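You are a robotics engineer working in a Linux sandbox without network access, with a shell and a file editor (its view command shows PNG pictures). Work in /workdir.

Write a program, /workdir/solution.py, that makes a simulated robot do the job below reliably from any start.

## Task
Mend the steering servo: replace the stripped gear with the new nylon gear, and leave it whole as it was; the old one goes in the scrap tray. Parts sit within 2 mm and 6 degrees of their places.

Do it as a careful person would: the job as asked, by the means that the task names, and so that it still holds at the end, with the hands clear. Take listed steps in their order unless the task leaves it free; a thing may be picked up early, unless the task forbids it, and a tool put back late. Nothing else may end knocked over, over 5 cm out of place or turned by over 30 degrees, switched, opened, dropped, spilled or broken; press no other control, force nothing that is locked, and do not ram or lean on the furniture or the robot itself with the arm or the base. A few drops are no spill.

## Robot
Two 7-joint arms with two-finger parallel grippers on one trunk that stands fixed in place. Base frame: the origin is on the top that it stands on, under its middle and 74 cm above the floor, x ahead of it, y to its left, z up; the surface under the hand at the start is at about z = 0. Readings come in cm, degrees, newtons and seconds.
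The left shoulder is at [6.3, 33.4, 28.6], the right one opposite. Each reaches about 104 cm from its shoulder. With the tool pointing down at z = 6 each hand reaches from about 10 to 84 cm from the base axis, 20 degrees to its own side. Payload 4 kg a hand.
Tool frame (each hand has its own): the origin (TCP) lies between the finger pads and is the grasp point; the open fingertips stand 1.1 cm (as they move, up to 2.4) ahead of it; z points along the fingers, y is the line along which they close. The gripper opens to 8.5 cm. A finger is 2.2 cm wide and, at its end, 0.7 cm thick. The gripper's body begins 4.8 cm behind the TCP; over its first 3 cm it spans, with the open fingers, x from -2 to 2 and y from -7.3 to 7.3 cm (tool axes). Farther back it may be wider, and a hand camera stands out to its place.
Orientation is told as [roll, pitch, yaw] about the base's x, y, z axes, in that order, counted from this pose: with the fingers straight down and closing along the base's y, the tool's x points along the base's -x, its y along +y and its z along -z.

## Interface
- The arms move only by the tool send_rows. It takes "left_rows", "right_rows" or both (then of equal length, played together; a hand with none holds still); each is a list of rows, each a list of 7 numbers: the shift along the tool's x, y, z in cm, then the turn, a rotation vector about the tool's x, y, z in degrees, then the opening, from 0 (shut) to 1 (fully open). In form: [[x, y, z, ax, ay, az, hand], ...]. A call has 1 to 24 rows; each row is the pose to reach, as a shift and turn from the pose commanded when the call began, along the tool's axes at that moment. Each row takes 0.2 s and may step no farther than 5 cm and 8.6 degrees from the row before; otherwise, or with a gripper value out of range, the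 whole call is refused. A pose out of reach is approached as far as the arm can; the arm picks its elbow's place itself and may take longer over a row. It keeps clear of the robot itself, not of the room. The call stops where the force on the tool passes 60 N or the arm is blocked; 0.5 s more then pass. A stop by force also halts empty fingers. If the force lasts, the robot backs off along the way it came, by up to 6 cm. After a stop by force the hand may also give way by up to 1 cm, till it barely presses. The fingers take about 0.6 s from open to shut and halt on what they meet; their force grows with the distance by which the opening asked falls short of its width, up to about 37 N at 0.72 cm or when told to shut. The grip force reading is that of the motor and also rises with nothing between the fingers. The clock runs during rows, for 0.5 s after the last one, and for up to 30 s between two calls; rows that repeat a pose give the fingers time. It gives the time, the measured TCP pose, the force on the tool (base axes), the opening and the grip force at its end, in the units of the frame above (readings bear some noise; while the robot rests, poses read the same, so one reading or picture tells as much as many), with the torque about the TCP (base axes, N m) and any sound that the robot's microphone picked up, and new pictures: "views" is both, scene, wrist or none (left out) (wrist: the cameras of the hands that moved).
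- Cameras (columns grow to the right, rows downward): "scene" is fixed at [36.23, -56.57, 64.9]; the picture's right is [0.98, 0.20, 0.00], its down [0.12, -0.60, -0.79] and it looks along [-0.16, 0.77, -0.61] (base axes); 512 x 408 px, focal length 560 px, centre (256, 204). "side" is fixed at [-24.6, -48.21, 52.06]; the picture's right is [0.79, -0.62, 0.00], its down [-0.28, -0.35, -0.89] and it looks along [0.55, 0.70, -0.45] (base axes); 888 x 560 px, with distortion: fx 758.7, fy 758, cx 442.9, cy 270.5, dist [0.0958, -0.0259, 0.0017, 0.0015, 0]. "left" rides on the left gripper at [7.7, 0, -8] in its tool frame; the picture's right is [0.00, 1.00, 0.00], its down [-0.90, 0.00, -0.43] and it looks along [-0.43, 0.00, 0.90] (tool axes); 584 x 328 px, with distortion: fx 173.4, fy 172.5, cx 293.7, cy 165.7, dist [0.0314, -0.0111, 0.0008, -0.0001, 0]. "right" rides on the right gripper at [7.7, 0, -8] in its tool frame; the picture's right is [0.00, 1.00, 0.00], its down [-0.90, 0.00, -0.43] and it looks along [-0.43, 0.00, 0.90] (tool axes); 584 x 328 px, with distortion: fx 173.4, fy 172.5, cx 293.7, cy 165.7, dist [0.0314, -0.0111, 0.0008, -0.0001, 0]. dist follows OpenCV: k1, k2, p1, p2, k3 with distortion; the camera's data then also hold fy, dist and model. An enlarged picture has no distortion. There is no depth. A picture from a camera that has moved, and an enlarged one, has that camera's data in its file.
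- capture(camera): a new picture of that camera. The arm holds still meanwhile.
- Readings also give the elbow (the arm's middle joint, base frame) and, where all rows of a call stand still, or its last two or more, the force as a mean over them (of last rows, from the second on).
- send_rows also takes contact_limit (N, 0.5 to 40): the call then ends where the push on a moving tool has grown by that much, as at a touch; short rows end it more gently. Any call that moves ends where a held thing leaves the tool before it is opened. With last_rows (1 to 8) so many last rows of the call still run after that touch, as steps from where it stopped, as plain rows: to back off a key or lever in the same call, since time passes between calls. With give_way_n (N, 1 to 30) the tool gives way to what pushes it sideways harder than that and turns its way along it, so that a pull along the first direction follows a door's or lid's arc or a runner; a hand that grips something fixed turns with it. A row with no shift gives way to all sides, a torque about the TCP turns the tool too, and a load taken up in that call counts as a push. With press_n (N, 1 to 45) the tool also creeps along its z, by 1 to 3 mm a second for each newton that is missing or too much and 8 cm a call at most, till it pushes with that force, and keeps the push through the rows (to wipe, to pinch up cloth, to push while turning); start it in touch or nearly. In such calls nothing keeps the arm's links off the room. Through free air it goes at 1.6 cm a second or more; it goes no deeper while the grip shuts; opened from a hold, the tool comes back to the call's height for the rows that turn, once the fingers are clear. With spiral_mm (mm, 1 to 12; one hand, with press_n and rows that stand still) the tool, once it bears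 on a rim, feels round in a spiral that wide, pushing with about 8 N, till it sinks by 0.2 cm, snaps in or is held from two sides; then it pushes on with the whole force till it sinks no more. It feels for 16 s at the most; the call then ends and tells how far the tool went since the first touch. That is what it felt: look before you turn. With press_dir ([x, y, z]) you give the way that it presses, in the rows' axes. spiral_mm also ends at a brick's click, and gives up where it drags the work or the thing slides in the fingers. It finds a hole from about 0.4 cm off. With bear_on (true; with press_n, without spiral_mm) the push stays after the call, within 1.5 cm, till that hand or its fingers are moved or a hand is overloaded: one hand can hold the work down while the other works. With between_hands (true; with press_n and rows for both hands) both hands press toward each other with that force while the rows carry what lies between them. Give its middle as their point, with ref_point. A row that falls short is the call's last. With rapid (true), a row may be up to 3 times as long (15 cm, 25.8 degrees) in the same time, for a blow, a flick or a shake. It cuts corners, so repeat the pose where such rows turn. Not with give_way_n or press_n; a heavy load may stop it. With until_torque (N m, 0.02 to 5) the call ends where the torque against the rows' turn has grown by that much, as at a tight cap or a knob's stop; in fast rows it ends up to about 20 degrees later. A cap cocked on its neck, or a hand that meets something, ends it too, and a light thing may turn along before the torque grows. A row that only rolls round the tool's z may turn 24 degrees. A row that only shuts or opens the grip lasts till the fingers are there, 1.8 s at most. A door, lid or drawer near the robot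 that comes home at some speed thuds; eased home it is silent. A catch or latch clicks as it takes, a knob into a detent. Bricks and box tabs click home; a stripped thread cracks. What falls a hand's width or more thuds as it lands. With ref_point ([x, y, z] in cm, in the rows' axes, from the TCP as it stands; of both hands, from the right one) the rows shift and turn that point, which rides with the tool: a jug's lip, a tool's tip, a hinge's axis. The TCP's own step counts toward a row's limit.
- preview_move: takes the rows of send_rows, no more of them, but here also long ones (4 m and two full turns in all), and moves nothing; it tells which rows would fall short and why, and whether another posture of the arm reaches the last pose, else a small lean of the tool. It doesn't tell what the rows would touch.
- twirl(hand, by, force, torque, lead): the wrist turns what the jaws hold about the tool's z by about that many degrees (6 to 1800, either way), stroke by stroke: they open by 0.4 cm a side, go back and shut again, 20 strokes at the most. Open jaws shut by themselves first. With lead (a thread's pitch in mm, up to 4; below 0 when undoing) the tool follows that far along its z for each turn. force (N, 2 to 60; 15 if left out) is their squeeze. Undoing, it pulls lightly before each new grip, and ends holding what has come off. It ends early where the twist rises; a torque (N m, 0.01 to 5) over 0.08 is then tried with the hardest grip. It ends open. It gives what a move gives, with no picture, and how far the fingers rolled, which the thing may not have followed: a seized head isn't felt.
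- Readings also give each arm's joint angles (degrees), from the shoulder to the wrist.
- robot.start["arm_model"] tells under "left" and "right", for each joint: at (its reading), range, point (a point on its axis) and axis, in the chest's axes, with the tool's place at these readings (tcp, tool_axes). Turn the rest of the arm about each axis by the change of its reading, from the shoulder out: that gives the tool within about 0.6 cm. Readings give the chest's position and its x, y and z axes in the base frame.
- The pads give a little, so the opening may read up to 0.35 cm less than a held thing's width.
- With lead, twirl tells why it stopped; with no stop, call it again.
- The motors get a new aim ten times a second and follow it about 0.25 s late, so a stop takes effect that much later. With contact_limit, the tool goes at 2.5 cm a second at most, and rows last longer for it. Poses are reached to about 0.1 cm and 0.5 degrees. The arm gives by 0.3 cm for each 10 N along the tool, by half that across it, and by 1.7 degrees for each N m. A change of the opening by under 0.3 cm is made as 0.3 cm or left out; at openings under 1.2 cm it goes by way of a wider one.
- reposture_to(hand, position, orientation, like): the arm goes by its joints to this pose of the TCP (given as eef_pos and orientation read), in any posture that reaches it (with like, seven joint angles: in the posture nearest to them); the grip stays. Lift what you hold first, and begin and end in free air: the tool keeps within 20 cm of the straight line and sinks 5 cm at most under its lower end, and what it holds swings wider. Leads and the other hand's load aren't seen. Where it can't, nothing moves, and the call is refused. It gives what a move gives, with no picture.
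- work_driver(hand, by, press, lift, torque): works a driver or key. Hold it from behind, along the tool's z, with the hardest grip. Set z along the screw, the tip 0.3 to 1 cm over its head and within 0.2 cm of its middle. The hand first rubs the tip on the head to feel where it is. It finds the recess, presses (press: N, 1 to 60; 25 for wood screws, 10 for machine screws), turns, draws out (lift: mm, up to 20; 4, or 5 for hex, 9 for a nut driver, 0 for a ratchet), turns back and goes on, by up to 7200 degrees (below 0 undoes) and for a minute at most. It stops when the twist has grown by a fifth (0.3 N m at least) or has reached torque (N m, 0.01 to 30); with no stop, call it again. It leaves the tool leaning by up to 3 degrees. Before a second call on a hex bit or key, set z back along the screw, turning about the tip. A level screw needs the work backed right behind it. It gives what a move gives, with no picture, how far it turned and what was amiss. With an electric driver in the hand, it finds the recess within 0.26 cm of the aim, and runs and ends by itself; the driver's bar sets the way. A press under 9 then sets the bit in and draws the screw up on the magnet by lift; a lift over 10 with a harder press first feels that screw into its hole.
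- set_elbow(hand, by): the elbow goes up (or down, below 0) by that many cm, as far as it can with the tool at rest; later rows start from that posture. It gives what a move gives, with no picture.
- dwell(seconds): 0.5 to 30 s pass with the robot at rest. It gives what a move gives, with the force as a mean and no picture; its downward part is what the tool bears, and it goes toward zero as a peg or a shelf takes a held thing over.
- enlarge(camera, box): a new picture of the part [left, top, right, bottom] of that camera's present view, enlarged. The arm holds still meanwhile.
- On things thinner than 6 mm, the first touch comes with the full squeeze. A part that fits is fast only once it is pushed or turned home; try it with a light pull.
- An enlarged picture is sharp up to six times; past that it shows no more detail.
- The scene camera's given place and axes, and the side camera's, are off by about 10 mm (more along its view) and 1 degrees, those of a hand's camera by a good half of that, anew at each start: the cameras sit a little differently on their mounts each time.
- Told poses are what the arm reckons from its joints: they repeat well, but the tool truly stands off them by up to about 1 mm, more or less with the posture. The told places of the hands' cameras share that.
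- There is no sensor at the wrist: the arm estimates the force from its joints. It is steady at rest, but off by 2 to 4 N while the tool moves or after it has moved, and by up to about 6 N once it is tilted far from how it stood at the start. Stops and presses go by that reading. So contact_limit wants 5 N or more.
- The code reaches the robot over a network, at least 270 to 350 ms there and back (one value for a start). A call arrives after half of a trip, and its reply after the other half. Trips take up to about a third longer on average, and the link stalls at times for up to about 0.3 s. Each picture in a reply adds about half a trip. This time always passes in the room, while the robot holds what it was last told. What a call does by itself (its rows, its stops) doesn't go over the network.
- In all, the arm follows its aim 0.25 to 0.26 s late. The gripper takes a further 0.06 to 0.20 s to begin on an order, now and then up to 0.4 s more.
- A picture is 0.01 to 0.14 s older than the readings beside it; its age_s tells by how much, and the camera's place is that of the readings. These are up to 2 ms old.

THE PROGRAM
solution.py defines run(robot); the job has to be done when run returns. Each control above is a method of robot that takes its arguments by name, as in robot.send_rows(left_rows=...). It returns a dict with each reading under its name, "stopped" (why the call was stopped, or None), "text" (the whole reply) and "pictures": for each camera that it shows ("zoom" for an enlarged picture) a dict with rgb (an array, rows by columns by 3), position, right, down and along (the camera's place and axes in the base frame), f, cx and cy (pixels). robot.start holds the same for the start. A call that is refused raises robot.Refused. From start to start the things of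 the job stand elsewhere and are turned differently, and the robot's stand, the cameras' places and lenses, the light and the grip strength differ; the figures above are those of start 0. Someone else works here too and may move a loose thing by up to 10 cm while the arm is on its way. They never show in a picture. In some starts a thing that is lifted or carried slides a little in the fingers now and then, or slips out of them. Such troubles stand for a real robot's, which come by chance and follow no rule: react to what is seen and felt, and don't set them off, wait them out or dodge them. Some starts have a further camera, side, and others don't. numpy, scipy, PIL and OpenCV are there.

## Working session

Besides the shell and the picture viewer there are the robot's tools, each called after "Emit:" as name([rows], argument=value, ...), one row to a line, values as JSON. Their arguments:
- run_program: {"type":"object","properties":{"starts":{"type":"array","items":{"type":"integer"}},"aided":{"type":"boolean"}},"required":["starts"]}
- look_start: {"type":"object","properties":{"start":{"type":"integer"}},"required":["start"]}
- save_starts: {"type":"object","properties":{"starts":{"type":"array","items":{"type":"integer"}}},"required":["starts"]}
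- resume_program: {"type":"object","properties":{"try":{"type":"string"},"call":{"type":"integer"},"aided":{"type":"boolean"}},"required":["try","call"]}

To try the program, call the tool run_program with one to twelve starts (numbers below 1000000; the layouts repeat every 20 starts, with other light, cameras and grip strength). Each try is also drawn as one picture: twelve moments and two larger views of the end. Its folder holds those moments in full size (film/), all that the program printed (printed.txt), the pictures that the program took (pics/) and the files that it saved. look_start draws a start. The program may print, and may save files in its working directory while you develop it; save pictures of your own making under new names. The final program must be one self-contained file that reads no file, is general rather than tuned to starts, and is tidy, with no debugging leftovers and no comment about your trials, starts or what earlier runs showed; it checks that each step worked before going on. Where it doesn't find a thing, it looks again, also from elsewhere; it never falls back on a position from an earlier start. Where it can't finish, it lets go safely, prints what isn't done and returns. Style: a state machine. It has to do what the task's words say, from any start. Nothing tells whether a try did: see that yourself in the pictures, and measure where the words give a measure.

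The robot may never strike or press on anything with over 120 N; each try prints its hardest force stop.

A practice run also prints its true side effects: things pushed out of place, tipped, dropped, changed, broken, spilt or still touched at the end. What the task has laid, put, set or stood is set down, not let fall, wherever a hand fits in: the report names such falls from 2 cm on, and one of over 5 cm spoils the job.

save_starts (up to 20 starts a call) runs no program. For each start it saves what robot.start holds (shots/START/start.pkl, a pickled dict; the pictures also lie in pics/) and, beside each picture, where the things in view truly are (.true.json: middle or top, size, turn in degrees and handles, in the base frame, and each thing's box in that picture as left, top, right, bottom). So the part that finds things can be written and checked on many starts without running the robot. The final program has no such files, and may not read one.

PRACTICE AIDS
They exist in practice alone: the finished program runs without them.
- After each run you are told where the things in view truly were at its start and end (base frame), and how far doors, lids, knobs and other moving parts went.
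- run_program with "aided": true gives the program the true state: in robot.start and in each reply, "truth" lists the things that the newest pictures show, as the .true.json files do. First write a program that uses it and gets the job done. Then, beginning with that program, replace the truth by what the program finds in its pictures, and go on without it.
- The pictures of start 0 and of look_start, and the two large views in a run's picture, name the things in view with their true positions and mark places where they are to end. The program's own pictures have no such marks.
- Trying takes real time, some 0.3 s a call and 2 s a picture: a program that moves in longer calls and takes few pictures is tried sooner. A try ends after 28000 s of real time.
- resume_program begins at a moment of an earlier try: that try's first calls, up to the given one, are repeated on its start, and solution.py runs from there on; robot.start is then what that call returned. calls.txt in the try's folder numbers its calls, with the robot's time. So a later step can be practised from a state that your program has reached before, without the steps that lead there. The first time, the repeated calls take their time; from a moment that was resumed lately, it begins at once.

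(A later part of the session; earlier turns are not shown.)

```bash
cd /workdir && cat src/30_vision.py src/40_hand.py
```

```text
# ---------------------------------------------------------------------------
# Vision
# ---------------------------------------------------------------------------

FAINT_EDGE = 0.07
FLAT = (0.003, 0.03)        # the slack in height and lean of a thing that stands flat
FREE = (0.4, 6.0)           # and of one that may lie anyhow
FINE_STAGES = (0.1, 0.03), (0.06, 0.02), (0.04, 0.015), (0.04, 0.015)


class View:
    """An undistorted picture with its camera's pose and what blocks its sight."""

    def __init__(self, picture, mount=Pose(), cover=()):
        u, _, vt = np.linalg.svd(np.stack([picture[k] for k in ("right", "down", "along")], 1))
        self.told = Pose(picture["position"], u @ vt)
        self.pose = self.told @ mount
        self.rgb = picture["rgb"]
        self.f = picture["f"]
        self.centre = vec(picture["cx"], picture["cy"]) - 0.5
        self.size = vec(*self.rgb.shape[1::-1])
        self.cover = cover
        self.gradient_cache = {}

    def project(self, points, pose=None):
        q = (pose or self.pose).into(points)
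        return self.centre + self.f * q[..., :2] / np.maximum(q[..., 2:], 0.1)

    def contains(self, points):
        pixels = self.project(points)
        return ((pixels > 3) & (pixels < self.size - 4)).all(-1)

    def ray(self, pixels):
        q = (np.asarray(pixels, float) - self.centre) / self.f
        return np.concatenate([q, np.ones_like(q[..., :1])], -1) @ self.pose.rot.T

    def ground(self, pixels, z):
        ray = self.ray(pixels)
        return self.pose.pos + ray * ((z - self.pose.pos[2]) / ray[..., 2:])

    def slid(self, pose, point, z):
        """The pose moved along the line of sight through the point, till its foot is at z."""
        return pose.shifted(self.ground(self.project(point), point[2] + z - pose.pos[2]) - point)

    def scale(self, point):
        """Pixels for each cm at the point."""
        return self.f / max(self.pose.into(point)[2], 1.0)

    def normals(self, points, directions):
        pixels = self.project(points)
        along = unit(self.project(points + 0.01 * directions) - pixels)
        return pixels, along[:, ::-1] * vec(1, -1)

    def gradients(self, blur):
        """Colour gradients along the columns and the rows, scaled to a step's height."""
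        blur = round(max(blur, 0.9) * 4) / 4
        if blur not in self.gradient_cache:
            image = cv2.GaussianBlur(np.log(self.rgb.astype(np.float32) + 40), (0, 0), blur)
            self.gradient_cache[blur] = [
                cv2.Scharr(image, -1, dx, 1 - dx, scale=2.5 * (blur + 0.4) / 32) for dx in (1, 0)]
        return self.gradient_cache[blur]

    def edge_field(self, blur):
        """Edge directions as doubled angles, of length near 1 on any clear edge."""
        gx, gy = self.gradients(blur)
        xx, yy, xy = (gx * gx).sum(2), (gy * gy).sum(2), (gx * gy).sum(2)
        energy = xx + yy
        level = energy + 0.5 * cv2.GaussianBlur(energy, (0, 0), 2.5 * blur) + FAINT_EDGE ** 2
        return np.dstack([(xx - yy) / level, 2 * xy / level])

    def clear(self, points):
        """Which of the points lie in the picture with nothing before them."""
        clear = self.contains(points)
        for frame, blocks in self.cover:
            for block in blocks:
                clear &= ~block.hides(frame.into(points), frame.into(self.pose.pos))
        return clear

    def colours(self, points):
        """The tints at a grid of points."""
        pixels = self.project(points).astype(np.float32)
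        return tint(cv2.remap(self.rgb, pixels, None, cv2.INTER_LINEAR))


def tint(rgb):
    """Redness, blueness and brightness; a change of the light only adds to these."""
    red, green, blue = np.moveaxis(np.log(np.asarray(rgb, float) + 10), -1, 0)
    return np.stack([red - green, blue - green, (red + green + blue) / 3], -1)


def likeness(tints, colour):
    wanted = tint(colour)
    spread = 0.12 + 0.25 * norm(wanted[:2])
    return np.exp(-0.5 * norm((tints - wanted) / vec(spread, spread, 0.5)) ** 2)


def bluish(tints):
    return (tints[..., 0] < -0.05) & (tints[..., 1] > 0.04) & (tints[..., 1] < 0.42)


def doubled(normals):
    return np.stack([normals[:, 0] ** 2 - normals[:, 1] ** 2, 2 * normals[:, 0] * normals[:, 1]], 1)


def scan(shape, view, guesses, radius, grain, cover=()):
    """Slides each guessed pose over the picture; gives (score, pose), best first."""
    scale = view.scale(guesses[0].pos)
    stride = max(1, int(grain * scale))
    steps = int(radius * scale / stride) + 1
    field = view.edge_field(grain * scale)[::stride, ::stride]
    field = np.pad(field, ((steps, steps + 1), (steps, steps + 1), (0, 0)))
    windows = np.lib.stride_tricks.sliding_window_view(field, (2 * steps + 1,) * 2, (0, 1))
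    results = []
    for guess in guesses:
        points, directions, _ = shape.seen(guess, view, cover)
        if len(points) < 12:
            continue
        pixels, normals = view.normals(guess.out(points), directions @ guess.rot.T)
        column, row = np.round(pixels / stride).astype(int).T
        scores = np.tensordot(doubled(normals).astype(np.float32), windows[row, column], 2)
        best = np.unravel_index(scores.argmax(), scores.shape)
        middle = guess.out(points.mean(0))
        moved = view.ground(view.project(middle) + stride * (vec(*best[::-1]) - steps), middle[2])
        results.append((scores[best] / (len(points) + 10), guess.shifted(moved - middle)))
    return sorted(results, key=lambda result: -result[0])


class Match:
    """For each visible sample of a shape, the edge found nearest to it in a view."""

    def __init__(self, shape, pose, view, reach, blur, cover=()):
        self.view = view
        points, directions, index = shape.seen(pose, view, cover)
        self.visible = len(points)
        self.points, self.index = points, index
        self.normals = self.pixels = np.zeros((0, 2))
        if not len(points):
            return
        pixels, normals = view.normals(pose.out(points), directions @ pose.rot.T)
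        scale = view.scale(pose.pos)
        reach = max(reach * scale, 1.5)
        offsets = np.linspace(-reach - 1, reach + 1, 2 * int(min(reach, 12)) + 7)
        probes = (pixels[:, None] + offsets[:, None] * normals[:, None]).astype(np.float32)
        gx, gy = (cv2.remap(g, probes, None, cv2.INTER_LINEAR) for g in view.gradients(blur * scale))
        nx, ny = normals[:, 0, None, None], normals[:, 1, None, None]
        across, along = norm(gx * nx + gy * ny), norm(gx * ny - gy * nx)
        before, peak, after = across[:, :-2], across[:, 1:-1], across[:, 2:]
        good = (peak > before) & (peak >= after) & (peak > FAINT_EDGE) & (along[:, 1:-1] < 0.6 * peak)
        merit = good * peak ** 0.5 * np.exp(-(offsets[1:-1] / reach) ** 2)
        rows = np.flatnonzero(good.any(1))
        best = merit.argmax(1)[rows]
        a, b, c = before[rows, best], peak[rows, best], after[rows, best]
        shift = offsets[1 + best] + (offsets[1] - offsets[0]) * (a - c) / (2 * (a - 2 * b + c))
        self.points, self.index, self.normals = points[rows], index[rows], normals[rows]
        self.pixels = pixels[rows] + shift[:, None] * self.normals

    def errors(self, pose, camera=None):
        offsets = self.view.project(pose.out(self.points), camera) - self.pixels
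        return (offsets * self.normals).sum(1)


@dataclass
class Fit:
    pose: Pose = None
    fitting: int = 0        # so many of the visible edge samples lie on an edge in the picture
    visible: int = 0

    @property
    def share(self):
        return self.fitting / (self.visible + 10)

    @property
    def merit(self):
        return self.fitting * self.share


def nudged(pose, change):
    return Pose(pose.pos + change[:3], turn(change[3:]) @ pose.rot)


def refine(shape, view, pose, slack, stages, cover=()):
    """Pulls the shape's edges onto those in the view.

    slack is how far the height (cm) and the lean (degrees) may stray from the guess;
    each stage is the reach of the edge search and the blur, both in cm.
    """
    weight = 1 / vec(5, 5, slack[0], slack[1], slack[1], 20)
    change = np.zeros(6)
    for reach, blur in stages:
        match = Match(shape, nudged(pose, change), view, reach, blur, cover)
        spread = max(0.3 * reach * view.scale(pose.pos), 0.5)

        def errors(x):
            return match.errors(nudged(pose, x)) / spread

        for _ in range(4):
            error = errors(change)
            slope = np.stack([(errors(change + d) - error) / 1e-3 for d in 1e-3 * np.eye(6)], 1)
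            trust = 0.15 / (1 + error ** 2) ** 2
            change -= np.linalg.solve(slope.T @ (trust[:, None] * slope) + np.diag(weight ** 2),
                                      slope.T @ (trust * error) + weight ** 2 * change)
    return Fit(nudged(pose, change), (np.abs(errors(change)) < 2).sum(), match.visible)


def locate(model, view, guesses, radius, slack, cover=()):
    """The best fit of the model near one of the guessed poses."""
    grain, fits = max(0.09, 0.04 * model.radius), [Fit()]
    stages = (4 * grain, grain), (2 * grain, grain), (0.15, 0.08)
    found = [pose for _, pose in scan(model.outline, view, guesses, radius, grain, cover)]
    found = found[:3] + [pose for pose in found[3:] if pose.tilt < 1][:2]
    found = [refine(model.outline, view, pose, slack, stages, cover).pose for pose in found]
    spins = np.unique(np.linspace(-0.5, 0.5, 21) * model.period * model.round)
    for pose in found + guesses * (len(guesses) == 1):
        spun = [pose.spun(spin) for spin in spins]
        for _, start in scan(model.detail, view, spun, max(0.35, 3 * grain), 0.03, cover)[:1]:
            fits.append(refine(model.detail, view, start, slack, FINE_STAGES, cover))
    return max(fits, key=lambda fit: fit.merit)


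def solve_mount(sightings):
    """From (match, pose) pairs of one upright thing: the camera's mount, the thing, the misfit."""
    first = sightings[0][1]

    def unpack(x):
        pose = Pose.of((first.pos[0] + x[6], first.pos[1] + x[7], BOARD_TOP), first.yaw + x[8])
        return nudged(Pose(), x[:6]), pose, x[9:].reshape(-1, 3)

    def errors(x):
        camera, pose, strays = unpack(x)
        misses = [match.errors(pose.shifted(stray), match.view.told @ camera) / 3
                  for (match, _), stray in zip(sightings, strays)]
        return np.concatenate([*misses, x[:6], strays.ravel() / 0.03])

    camera, pose, strays = unpack(least_squares(errors, np.zeros(9 + 3 * len(sightings))).x)
    return camera, pose, norm(strays).max()


def grid(xs, ys, z):
    x, y = np.meshgrid(xs, ys)
    return np.dstack([x, y, np.full(x.shape, z)])


def find_board(view):
    """The board's frame: on the table, x along the board and y away from the robot."""
    step = 0.4
    points = grid(np.arange(-10, 75, step), np.arange(-45, 55, step), BOARD_TOP)
    blue = bluish(view.colours(points)).astype(np.uint8)
    count, labels = cv2.connectedComponents(cv2.morphologyEx(blue, cv2.MORPH_OPEN, np.ones((5, 5))))
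    edges = Shape().box(BOARD_HALF, 0, BOARD_TOP, 0.0, step=1.0, foot=False)
    for label in range(1, count):
        region = points[labels == label][:, :2].astype(np.float32)
        centre, size, angle = cv2.minAreaRect(region)
        if size[0] < size[1]:
            size, angle = size[::-1], angle + 90
        filled = len(region) * step ** 2 > 0.5 * np.prod(2 * BOARD_HALF)
        if filled and np.abs(size - 2 * BOARD_HALF).max() < 3:
            stages = (1.5, 0.3), (0.8, 0.2), (0.5, 0.0)
            fit = refine(edges, view, Pose.of((*centre, 0), angle), FLAT, stages)
            if fit.share > 0.55:
                return fit.pose.spun(180 * (fit.pose.into(vec(0, 0, 0))[1] > 0))
    return None


def spots(view, board, model, height):
    """Places on and round the board that have the model's colour and size: (strength, point)."""
    step = 0.25
    points = board.out(grid(np.arange(-36, 36, step), np.arange(-28, 16, step), height))
    tints = view.colours(points)
    clear = view.clear(points.reshape(-1, 3)).reshape(points.shape[:2])
    plain = clear & bluish(tints)
    if plain.sum() < 100:
        return []
    tints += tint(BOARD_COLOUR) - np.median(tints[plain], 0)
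    like = likeness(tints, model.colour) * clear
    size = model.radius / step
    strength = cv2.GaussianBlur(like, (0, 0), 0.5 * size) - cv2.GaussianBlur(like, (0, 0), 1.3 * size)
    peaks = (strength > 0.03) & (strength == cv2.dilate(strength, np.ones((int(2 * size),) * 2)))
    return list(zip(strength[peaks], points[peaks]))


# ---------------------------------------------------------------------------
# The hands.  A hand's frame is that of its tool, turned so that z points up.
# ---------------------------------------------------------------------------

FULL_OPENING = 8.5
WRIST_HEIGHT = 31.0
TOUCH = 6.0


class Setback(Exception):
    """A step did not work as meant; the job goes on from what is known now."""


def fingertip(opening):
    """How far the fingertips stand ahead of the TCP."""
    return np.sqrt(32.7 - (opening / 2 - 0.6) ** 2) - 3.3


def finger_blocks(opening):
    tip, half = -fingertip(opening), opening / 2
    blocks = [Block((2.2, 7.0), 4.8, 9.0)]
    for side in (1, -1):
        blocks += [Block((1.1, 0.37), tip, tip + 3.8, (0, side * (half + 0.35))),
                   Block((0.8, 0.45), tip + 0.8, tip + 3.8, (0, side * (half + 1.15))),
                   Block((1.5, 1.8), tip + 3.8, 4.8, (0, side * (half + 1.9)))]
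    return blocks


def hand_points(*openings):
    """Points on the fingers at these openings, on the camera and on the wrist."""
    blocks = [Block((2.2, 2.5), 6.5, 11.0, (-7.7, 0)), Block(5.0, 9.0, WRIST_HEIGHT)]
    for opening in openings:
        blocks += finger_blocks(opening)
    return np.vstack([block.corners() for block in blocks])


class Hand:
    def __init__(self, robot, side):
        self.robot, self.side = robot, side
        self.reading = robot.start
        self.shoulder = vec(*robot.start["chest position"]) + robot.start["arm_model"][side]["point"][1]
        self.lens = View(robot.start["pictures"][side])
        self.camera = self.pose.inverse() @ self.lens.told
        self.mount = Pose()
        self.calibrated = False
        self.aim = self.pose
        self.asked = FULL_OPENING
        self.barred = []        # poses that proved to be out of reach
        self.sounds = ""

    def read(self, name):
        return np.array(self.reading[f"{self.side}_{name}"], float)

    @property
    def pose(self):
        rotation = Rotation.from_euler("xyz", self.read("orientation"), degrees=True)
        return Pose(self.read("eef_pos"), rotation.as_matrix())

    @property
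    def opening(self):
        return float(self.read("grip_width"))

    @property
    def load(self):
        return -self.read("contact_force")[2]

    def twist(self, pose):
        """How far the wrist is rolled from the middle of its range."""
        return wrap(pose.yaw - bearing(pose.pos - self.shoulder) + 180)

    def strain(self, pose):
        """A cost that grows toward the ends of the arm's reach."""
        span = norm(pose.out(WRIST_HEIGHT * UP) - self.shoulder)
        return (0.7 * max(29 - span, 0, span - 70) + max(abs(self.twist(pose)) - 125, 0) / 8
                + pose.tilt / 10)

    def route(self, start, goal, step, turn_step=8.0):
        """Poses from start to goal that swing round the shoulder and keep the wrist in range."""
        twists = [self.twist(start), self.twist(goal)]
        if start is self.aim:
            roll = self.read("joint angles")[6] * (1 if self.side == "right" else -1)
            twists[0] = roll + wrap(twists[0] - roll)
        if abs(twists[1] - twists[0]) > 345:
            twists[1] = twists[0] + wrap(twists[1] - twists[0])
        ends = [vec(norm((pose.pos - self.shoulder)[:2]), bearing(pose.pos - self.shoulder),
                    pose.pos[2], twist, *pose.lean) for pose, twist in zip((start, goal), twists)]
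        change = ends[1] - ends[0]
        length = norm(vec(change[0], np.radians(change[1]) * max(ends[0][0], ends[1][0]), change[2]))
        turning = abs(change[1] + change[3]) + norm(change[4:])
        count = int(max(length / step, turning / turn_step)) + 1
        return [Pose.of(at_height(self.shoulder + radius * heading(azimuth), z),
                        azimuth + twist - 180, lean)
                for radius, azimuth, z, twist, *lean in np.linspace(*ends, count + 1)[1:]]

    def rows(self, poses):
        steps = [self.aim.inverse() @ pose for pose in poses]
        rows = [[*POINTING_DOWN @ step.pos, *POINTING_DOWN @ turn_vector(step.rot),
                 self.asked / FULL_OPENING] for step in steps]
        return {f"{self.side}_rows": np.array(rows).tolist()}

    def reaches(self, goal, height):
        """Whether the arm can get to the goal by way of that height."""
        if any(norm(goal.pos - pose.pos) < 1.5 and goal.angle_to(pose) < 12 for pose in self.barred):
            return False
        above = Pose(at_height(goal.pos, max(goal.pos[2], height)), goal.rot)
        rows = self.rows([*self.route(self.aim, above, 12.0, 40.0), goal])
        if "every row is in reach" in self.robot.preview_move(**rows)["text"]:
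            return True
        self.barred.append(goal)
        return False

    def send(self, poses, **options):
        """Plays the poses; says whether the call ran to its end."""
        for first in range(0, len(poses), 20):
            chunk = poses[first:first + 20]
            self.reading = self.robot.send_rows(**self.rows(chunk), **options)
            self.sounds += "".join(line for line in self.reading["text"].splitlines() if "heard" in line)
            self.aim = chunk[-1]
            if self.reading["stopped"] or norm(self.pose.pos - self.aim.pos) > 1.5:
                self.aim = self.pose
                return False
        return True

    def move(self, goal, step=3.0):
        """Goes through free air to the goal."""
        for _ in range(2):
            if not self.send([*self.route(self.aim, goal, step), goal]):
                break
            miss = np.r_[self.pose.pos - goal.pos, turn_vector(self.pose.rot @ goal.rot.T)]
            if norm(miss[:3]) < 0.3 and norm(miss[3:]) < 1.5:
                self.aim = nudged(goal, 0.3 * miss)
                return
            self.aim = self.pose
        raise Setback(f"the {self.side} hand did not get where it was sent")

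    def rise(self, height, step=3.0):
        if self.aim.pos[2] < height - 0.3:
            self.move(Pose(at_height(self.aim.pos, height), self.aim.rot), step)

    def travel(self, goal, height):
        """Goes to the goal, crossing the bench no lower than that height."""
        self.rise(height)
        if goal.pos[2] < height:
            self.move(Pose(at_height(goal.pos, height), goal.rot))
        self.move(goal)

    def sink(self, depth, step, limit=TOUCH):
        """Goes straight down by that much, or till it touches; says whether it touched."""
        start, count = self.aim, int(depth / step) + 1
        poses = [start.shifted(-drop * UP) for drop in np.linspace(0, depth, count + 1)[1:]]
        if self.send(poses, contact_limit=limit):
            return False
        self.aim = Pose(at_height(start.pos, self.pose.pos[2]), start.rot)
        return True

    def press(self, force, rows=8, **options):
        """Pushes down with that force; the push stays till the hand eases off."""
        self.send([self.aim] * rows, press_n=force, **options)

    def ease_off(self):
        self.press(2, 5)
        self.aim = Pose(self.pose.pos, self.aim.rot)

    def jaws(self, opening):
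        opening = float(np.clip(opening, 0, FULL_OPENING))
        if abs(opening - self.asked) > 0.05:
            self.asked = opening
            self.send([self.aim])

    def look(self, point=None, radius=None):
        """An enlarged picture of what lies within the radius of the point, or the whole view."""
        middle, half = self.lens.size / 2, self.lens.size / 2
        if point is not None:
            camera = self.pose @ self.camera @ self.mount
            distance = norm(point - camera.pos)
            depth = max(camera.into(point)[2], 1.0)
            half = half * np.clip(self.lens.f * radius * distance / depth ** 2 / half[1], 1 / 6, 1)
            middle = np.clip(self.lens.project(point, camera), half, self.lens.size - half)
        box = np.round([*middle - half, *middle + half]).astype(int).tolist()
        picture = self.robot.enlarge(camera=self.side, box=box)["pictures"]["zoom"]
        return View(picture, self.mount, [(self.pose, finger_blocks(self.opening))])
```

```bash
cd /workdir && cat src/50_bench.py
```

```text
# ---------------------------------------------------------------------------
# What is known of the bench, and the choice of grasps and places
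# ---------------------------------------------------------------------------

TRAVEL_HEIGHT = 14.0
LEAFLET_FOOT = 12.0         # the leaflet and the wall, from the board's middle line
LEAFLET_SLOPE = 0.6
WALL = 31.0
JAW_PLAY = 1.1
HOPELESS = 100.0
TRAY_CREEP = (24.0, 48.0)   # a tray that has crept round by this much is turned back
TRAY_TURN = 20.0


@dataclass
class Plan:
    grasp: Pose     # the hand, in the frame of the part
    berth: Pose     # where the part is to end, in the frame of its host or of the base
    lift: float     # how far short of that the hand has to stop, for the fingers' sake


class Bench:
    def __init__(self):
        self.board = None
        self.servo = Thing("servo", servo_model())
        self.tray = Thing("scrap tray", tray_model(),
                          Handling(vec(0, 0, 0), 0.5, 2.1, 0.6, 0.32, 360.0))
        self.peg = Thing("peg", peg_model())
        gear = Handling(vec(0, 0, DECK), 1.7, 0.7, 0.48, 2.3, 10.0, 30.0)
        self.nylon = Thing("nylon gear", gear_model((245, 243, 231)), gear)
        self.stripped = Thing("stripped gear", gear_model((114, 86, 56)), gear)
        self.output = Thing("output gear", output_gear_model(),
                            Handling(vec(PIN_SPACING, 0, DECK), 1.35, 1.28, 0.6, 2.3, 10.0))
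        self.cover = Thing("gear cover", cover_model(),
                           Handling(vec(-0.2, 0, 4.08), 3.6, 1.5, 1.0, 3.5, 360.0, snaps=True))
        self.horn = Thing("servo horn", horn_model(),
                          Handling(vec(PIN_SPACING, 0, 6.79), 0.9, 1.04, 0.72, 2.58, 45.0))
        self.parts = [self.horn, self.cover, self.output, self.stripped, self.nylon]
        self.things = [self.servo, self.tray, self.peg, *self.parts]
        for part in self.parts[:-1]:
            part.host, part.place = self.servo, part.home
        self.spoilt_spots = []
        self.tray_at_first = None

    def ends(self):
        """Each part with the place where it is to end, in the order of the work."""
        return [(self.stripped, self.tray),
                *((part, self.servo) for part in (self.nylon, self.output, self.cover, self.horn))]

    def next_step(self):
        """The part that is to move next, and its new host; with no host it goes on the board."""
        steps = [(part, host) for part, host in self.ends() if part.host is not host]
        if self.nylon.host is not self.servo:
            aside = {self.output: self.peg, self.stripped: self.tray}
            steps = [(part, aside.get(part)) for part in self.seated()] + steps
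        if not steps:
            return self.tray if self.tray_turn() else None, None
        strays = [(part, None) for part in self.parts if part is not steps[0][0] and self.in_the_way(part)]
        return (strays + steps)[0]

    def tray_turn(self):
        """How far to turn the tray back: tipped over the board's edge, it creeps during the work."""
        first, now = self.tray_at_first, self.tray.pose
        angle = wrap(first.yaw - now.yaw, 180)
        crept = norm(first.pos - now.pos) < 4.5 and TRAY_CREEP[0] < abs(angle) < TRAY_CREEP[1]
        return np.copysign(TRAY_TURN, angle) if crept else 0.0

    def lost(self):
        return [thing for thing in self.things if not thing.place]

    def seated(self):
        return [part for part in self.parts if part.host is self.servo]

    def appearance(self, thing):
        """The thing's model; that of the servo takes in the parts that sit in it."""
        model = thing.model
        for part in self.seated() if thing is self.servo else ():
            shapes = (shape.plus(part.model.plain, part.home.pos)
                      for shape in (model.plain, model.outline, model.detail))
            model = Model(*shapes, part.model.colour if part is self.cover else model.colour)
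        return model

    def solids(self, near, without=()):
        return [(thing.pose, thing.model.blocks) for thing in self.things
                if thing.pose and thing not in without and norm(thing.pose.pos - near) < 22]

    def ground(self, points):
        inside = (np.abs(self.board.into(points)[..., :2]) < BOARD_HALF).all(-1)
        return BOARD_TOP * inside

    def supports(self, point):
        """The heights of the surfaces on which a part near the point may lie."""
        around = at_height(point, 0) + 1.5 * heading(np.arange(0, 360, 90))
        heights = set(self.ground(around))
        for thing in (self.servo, self.tray, self.cover):
            for block in thing.model.blocks[:3] if thing.pose else ():
                top = thing.pose.out(block.centre + block.half * UP)[2]
                if block.distance(thing.pose.into(at_height(point, top))) < 1.0:
                    heights.add(round(top, 1))
        return sorted(heights)

    def propped(self, view, rim, yaw):
        """The tray, flat or tipped over the board's edge, where the view shows its rim's middle."""
        pixel, top = view.project(rim), self.tray.model.height * UP
        base = grid(*(np.linspace(-half, half, 17) for half in TRAY_RIM[:2]), 0.0).reshape(-1, 3)
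        base = base @ turn(yaw * UP).T
        pose = Pose.of(at_height(rim, BOARD_TOP / 2), yaw)
        for _ in range(2):
            place = view.ground(pixel, pose.out(top)[2]) - pose.rot @ top
            x, y, z = linprog(UP, -base - UP, -self.ground(place + base), bounds=(None, None)).x
            pose = Pose.of(at_height(place, z), yaw, np.degrees(vec(y, -x, 0)))
        return view.slid(pose.shifted(rim - pose.out(top)), rim, z)

    def promise(self, thing, strength, point):
        """How likely it is that a spot of the right colour is the thing."""
        taken = any(other.pose and norm((other.middle - point)[:2]) < other.model.radius
                    for other in self.things if other is not thing)
        far = 0.0 if thing.last_seen is None else norm((point - thing.last_seen)[:2])
        beyond = self.board.into(point)[1] > LEAFLET_FOOT
        return strength * np.exp(-far / 20) * (0.4 if taken else 1.0) * (0.2 if beyond else 1.0)

    def mistaken(self, thing, view, pose):
        """Whether what fits as one of the two like gears is some other gear."""
        if thing not in (self.nylon, self.stripped):
            return False
        wheels = [gear.pose.out(gear.handling.grip * UP)
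                  for gear in (self.nylon, self.stripped, self.output) if gear.pose and gear is not thing]
        wheels += [self.servo.pose.out(BRASS_GEAR)] if self.servo.pose else []
        if any(norm(pose.out(thing.handling.grip * UP) - other) < 1.0 for other in wheels):
            return True
        if thing.pose:
            return False
        face = (thing.handling.grip + np.copysign(0.24, pose.axis[2])) * UP
        points = pose.out(face + 0.85 * heading(np.arange(0, 360, 15)))
        red, blue, _ = np.median(view.colours(points[None])[0], 0)
        return red - blue > 0.38 if thing is self.nylon else red - blue < 0.15

    def lying(self, thing, view, point):
        """Every way in which the thing may lie where the view shows the point."""
        if thing is self.tray:
            return [self.propped(view, point, yaw) for yaw in range(0, 180, 6)]
        model, poses = thing.model, []
        for tilt in model.tilts:
            step = 6 if not model.round else 360 if tilt in (0, 180) else 24
            for yaw in range(0, 360, step):
                poses.append(Pose.of((0, 0, 0), yaw, tilt * heading(yaw)))
        heights = [BOARD_TOP] if thing in (self.servo, self.peg) else self.supports(point)
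        guesses = []
        for pose in (model.resting(pose, height) for pose in poses for height in heights):
            middle = pose.out(model.height / 2 * UP)
            guesses.append(pose.shifted(view.ground(view.project(point), middle[2]) - middle))
        return guesses

    def level(self, part, pose):
        """The height of the seat or the surface on which the part stands upright, if it does."""
        seats = (self.servo, part.home.pos), (self.peg, PEG_SHOULDER * UP)
        places = [host.pose.out(seat) for host, seat in seats if host.pose]
        places.append(at_height(pose.pos, self.ground(pose.pos)))
        heights = [place[2] for place in places if norm(place - pose.pos) < 0.35]
        return heights[0] if heights and pose.tilt < 5 else None

    def settle(self, thing, pose):
        """Notes the thing's pose, and what it sits in or on."""
        thing.put(Pose(pose.pos) if thing is self.peg else pose)
        if thing is self.tray:
            self.tray_at_first = self.tray_at_first or pose
        if thing not in self.parts:
            return
        if self.servo.pose:
            off = (self.servo.pose @ thing.home).inverse() @ pose
            spin = 0.0 if thing.model.round else off.yaw
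            if norm(off.pos) < 0.18 and off.tilt < 4 and abs(spin) < 4:
                thing.put(pose, self.servo)
        if self.peg.pose and norm(self.peg.pose.into(pose.pos) - PEG_SHOULDER * UP) < 0.4:
            thing.put(pose, self.peg)
        if self.tray.pose:
            inside = self.tray.pose.into(thing.middle)
            if (np.abs(inside[:2]) < TRAY_RIM[:2]).all() and inside[2] < 2.0:
                thing.put(pose, self.tray)

    def in_the_way(self, part):
        """Whether a loose part lies on the servo or close beside it."""
        if part.host or not part.pose:
            return False
        corners = self.servo.pose.into(part.pose.out(part.model.corners))
        return Block((5.0, 3.6), 0, 12).distance(corners).min() < 0

    def room(self, points):
        """How far the points stay from the leaflet and the wall behind it."""
        _, y, z = self.board.into(points).T
        return (np.minimum(LEAFLET_FOOT + LEAFLET_SLOPE * z, WALL) - y).min()

    def crowding(self, points, without=()):
        """A cost that grows as the points come near anything."""
        solids = self.solids(points.mean(0) * vec(1, 1, 0), without)
        solids.append((self.board, [Block(BOARD_HALF, 0, BOARD_TOP)]))
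        low = points[points[:, 2] < TRAVEL_HEIGHT - 2]
        gaps = [self.room(points) / 3]
        for frame, blocks in solids if len(low) else ():
            local = frame.into(low)
            gaps += [block.distance(local).min() for block in blocks]
        gaps = np.array(gaps)
        return 1.5 * (np.maximum(1.4 - gaps, 0) ** 2).sum() + HOPELESS * (gaps.min() < 0.02)

    def free_spots(self, part, hands):
        """The roomiest places on the board, handy to the servo, that the hands can reach."""
        reach = BOARD_HALF - part.model.radius - 1.5
        points = self.board.out(grid(*(np.arange(-r, r, 0.5) for r in reach), BOARD_TOP)).reshape(-1, 3)
        gap = np.full(len(points), 5.0 + part.model.radius)
        for thing in self.things:
            if thing.pose and thing is not part and not isinstance(thing.host, Hand):
                local = thing.pose.into(points) * vec(1, 1, 0)
                half = np.abs(thing.model.corners[:, :2]).max(0)
                gap = np.minimum(gap, Block(half, -1, 1).distance(local))
        if part is self.horn and self.cover.host is self.servo:
            reserved = self.free_spots(self.cover, hands)[0]
            gap = np.minimum(gap, norm(points - reserved) - self.cover.model.radius)
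        cost = 0.08 * norm(points - self.servo.pose.pos) - gap + HOPELESS * (gap < part.model.radius)
        for hand in hands:
            cost += 0.5 * np.maximum(30 - norm((points - hand.shoulder)[:, :2]), 0)
        for spot in self.spoilt_spots:
            cost += HOPELESS * (norm(points - spot) < 3)
        first = points[cost.argmin()]
        return [first, points[(cost + HOPELESS * (norm(points - first) < 5)).argmin()]]

    def berths(self, part, host, hands):
        """The poses in which the part may be left on that host, each with a cost."""
        if part is self.tray:
            return [(0.0, part.pose.spun(self.tray_turn()))]
        if host is self.servo:
            home = self.servo.pose @ part.home
            return [(2.0 * bool(spin % part.handling.alike), home.spun(spin))
                    for spin in np.arange(0, 360, part.handling.pitch)]
        if host:
            places = [host.pose.out((PEG_SHOULDER if host is self.peg else TRAY_FLOOR + 0.4) * UP)]
        else:
            places = self.free_spots(part, hands)
        return [(rank, Pose.of(place, part.pose.yaw + spin))
                for rank, place in enumerate(places) for spin in range(0, 360, 20)]

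    def grasps(self, part):
        """The poses in which a hand may take the part, each with a cost."""
        pose, handling = part.pose, part.handling
        tips = finger_blocks(handling.width)
        tips = np.vstack([tips[1].corners(), tips[4].corners()])
        centre, tipped = pose.out(handling.grip * UP), part.model.round and pose.tilt > 8
        if part is self.tray:
            frames = [pose @ Pose.of(at_height(TRAY_RIM * heading(wall), handling.grip), wall + spin)
                      for wall in range(0, 360, 90) for spin in (90, -90)]
        elif tipped:
            frames = [Pose.of(centre, bearing(pose.axis) + spin, pose.lean / 2) for spin in (0, 180)]
        else:
            spins = np.arange(0, 360, 10) - part.home.yaw if part.model.round else (0, 180)
            frames = [Pose(centre, pose.spun(spin).rot) for spin in spins]
        for frame in frames:
            for lean in (0, 6, -6) if tipped else (0, 12, -12, 22, -22):
                for shift in (0, 0.4, -0.4):
                    grasp = frame @ Pose(rot=turn((0, lean, 0)))
                    grasp = grasp @ Pose((shift, 0, fingertip(handling.width) - handling.depth))
                    lowest = min(pose.into(grasp.out(tips))[:, 2].min(),
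                                 grasp.out(tips)[:, 2].min() - pose.out(part.model.corners)[:, 2].min())
                    lift = max(0.2 - lowest, 0)
                    yield 1.2 * abs(shift) + 4 * lift, grasp.shifted(lift * grasp.axis)

    def plan(self, hand, part, host, hands):
        """The best way for the hand to take the part to the host, or None if there is none."""
        points = hand_points(part.handling.width, part.handling.width + JAW_PLAY)

        def cost(pose, start):
            return (hand.strain(pose) + self.crowding(pose.out(points), [part])
                    + abs(hand.twist(pose) - hand.twist(start)) / 150)

        held = part.host is hand
        if held:
            grasps = [(0.0, hand.pose)]
        else:
            grasps = sorted(((extra + cost(grasp, hand.aim), grasp) for extra, grasp in self.grasps(part)),
                            key=lambda option: option[0])
            grasps = [option for option in grasps if option[0] < HOPELESS][:120]
        firm = not held or (part.handling.snaps and host is self.servo)
        berths = [(extra + 4 * lift, berth, lift) for extra, berth in self.berths(part, host, hands)
                  for lift in ((0.0,) if firm else (0.0, 0.3, 0.6, 0.9))]
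        options, costs = [], {}
        for grasp_cost, grasp in grasps:
            hold = part.pose.inverse() @ grasp
            for extra, berth, lift in berths:
                goal = berth.shifted(lift * UP) @ hold
                key = (*np.round(goal.pos, 1), *np.round(goal.rot[:2].ravel() * 30))
                if key not in costs:
                    costs[key] = cost(goal, goal)
                total = grasp_cost + extra + costs[key] + abs(hand.twist(goal) - hand.twist(grasp)) / 150
                options.append((total, grasp, goal, Plan(hold, berth, lift)))
        for total, grasp, goal, way in sorted(options, key=lambda option: option[0]):
            if total > HOPELESS:
                break
            if (held or hand.reaches(grasp, TRAVEL_HEIGHT)) and hand.reaches(goal, TRAVEL_HEIGHT):
                way.berth = host.pose.inverse() @ way.berth if host else way.berth
                return way
        return None
```

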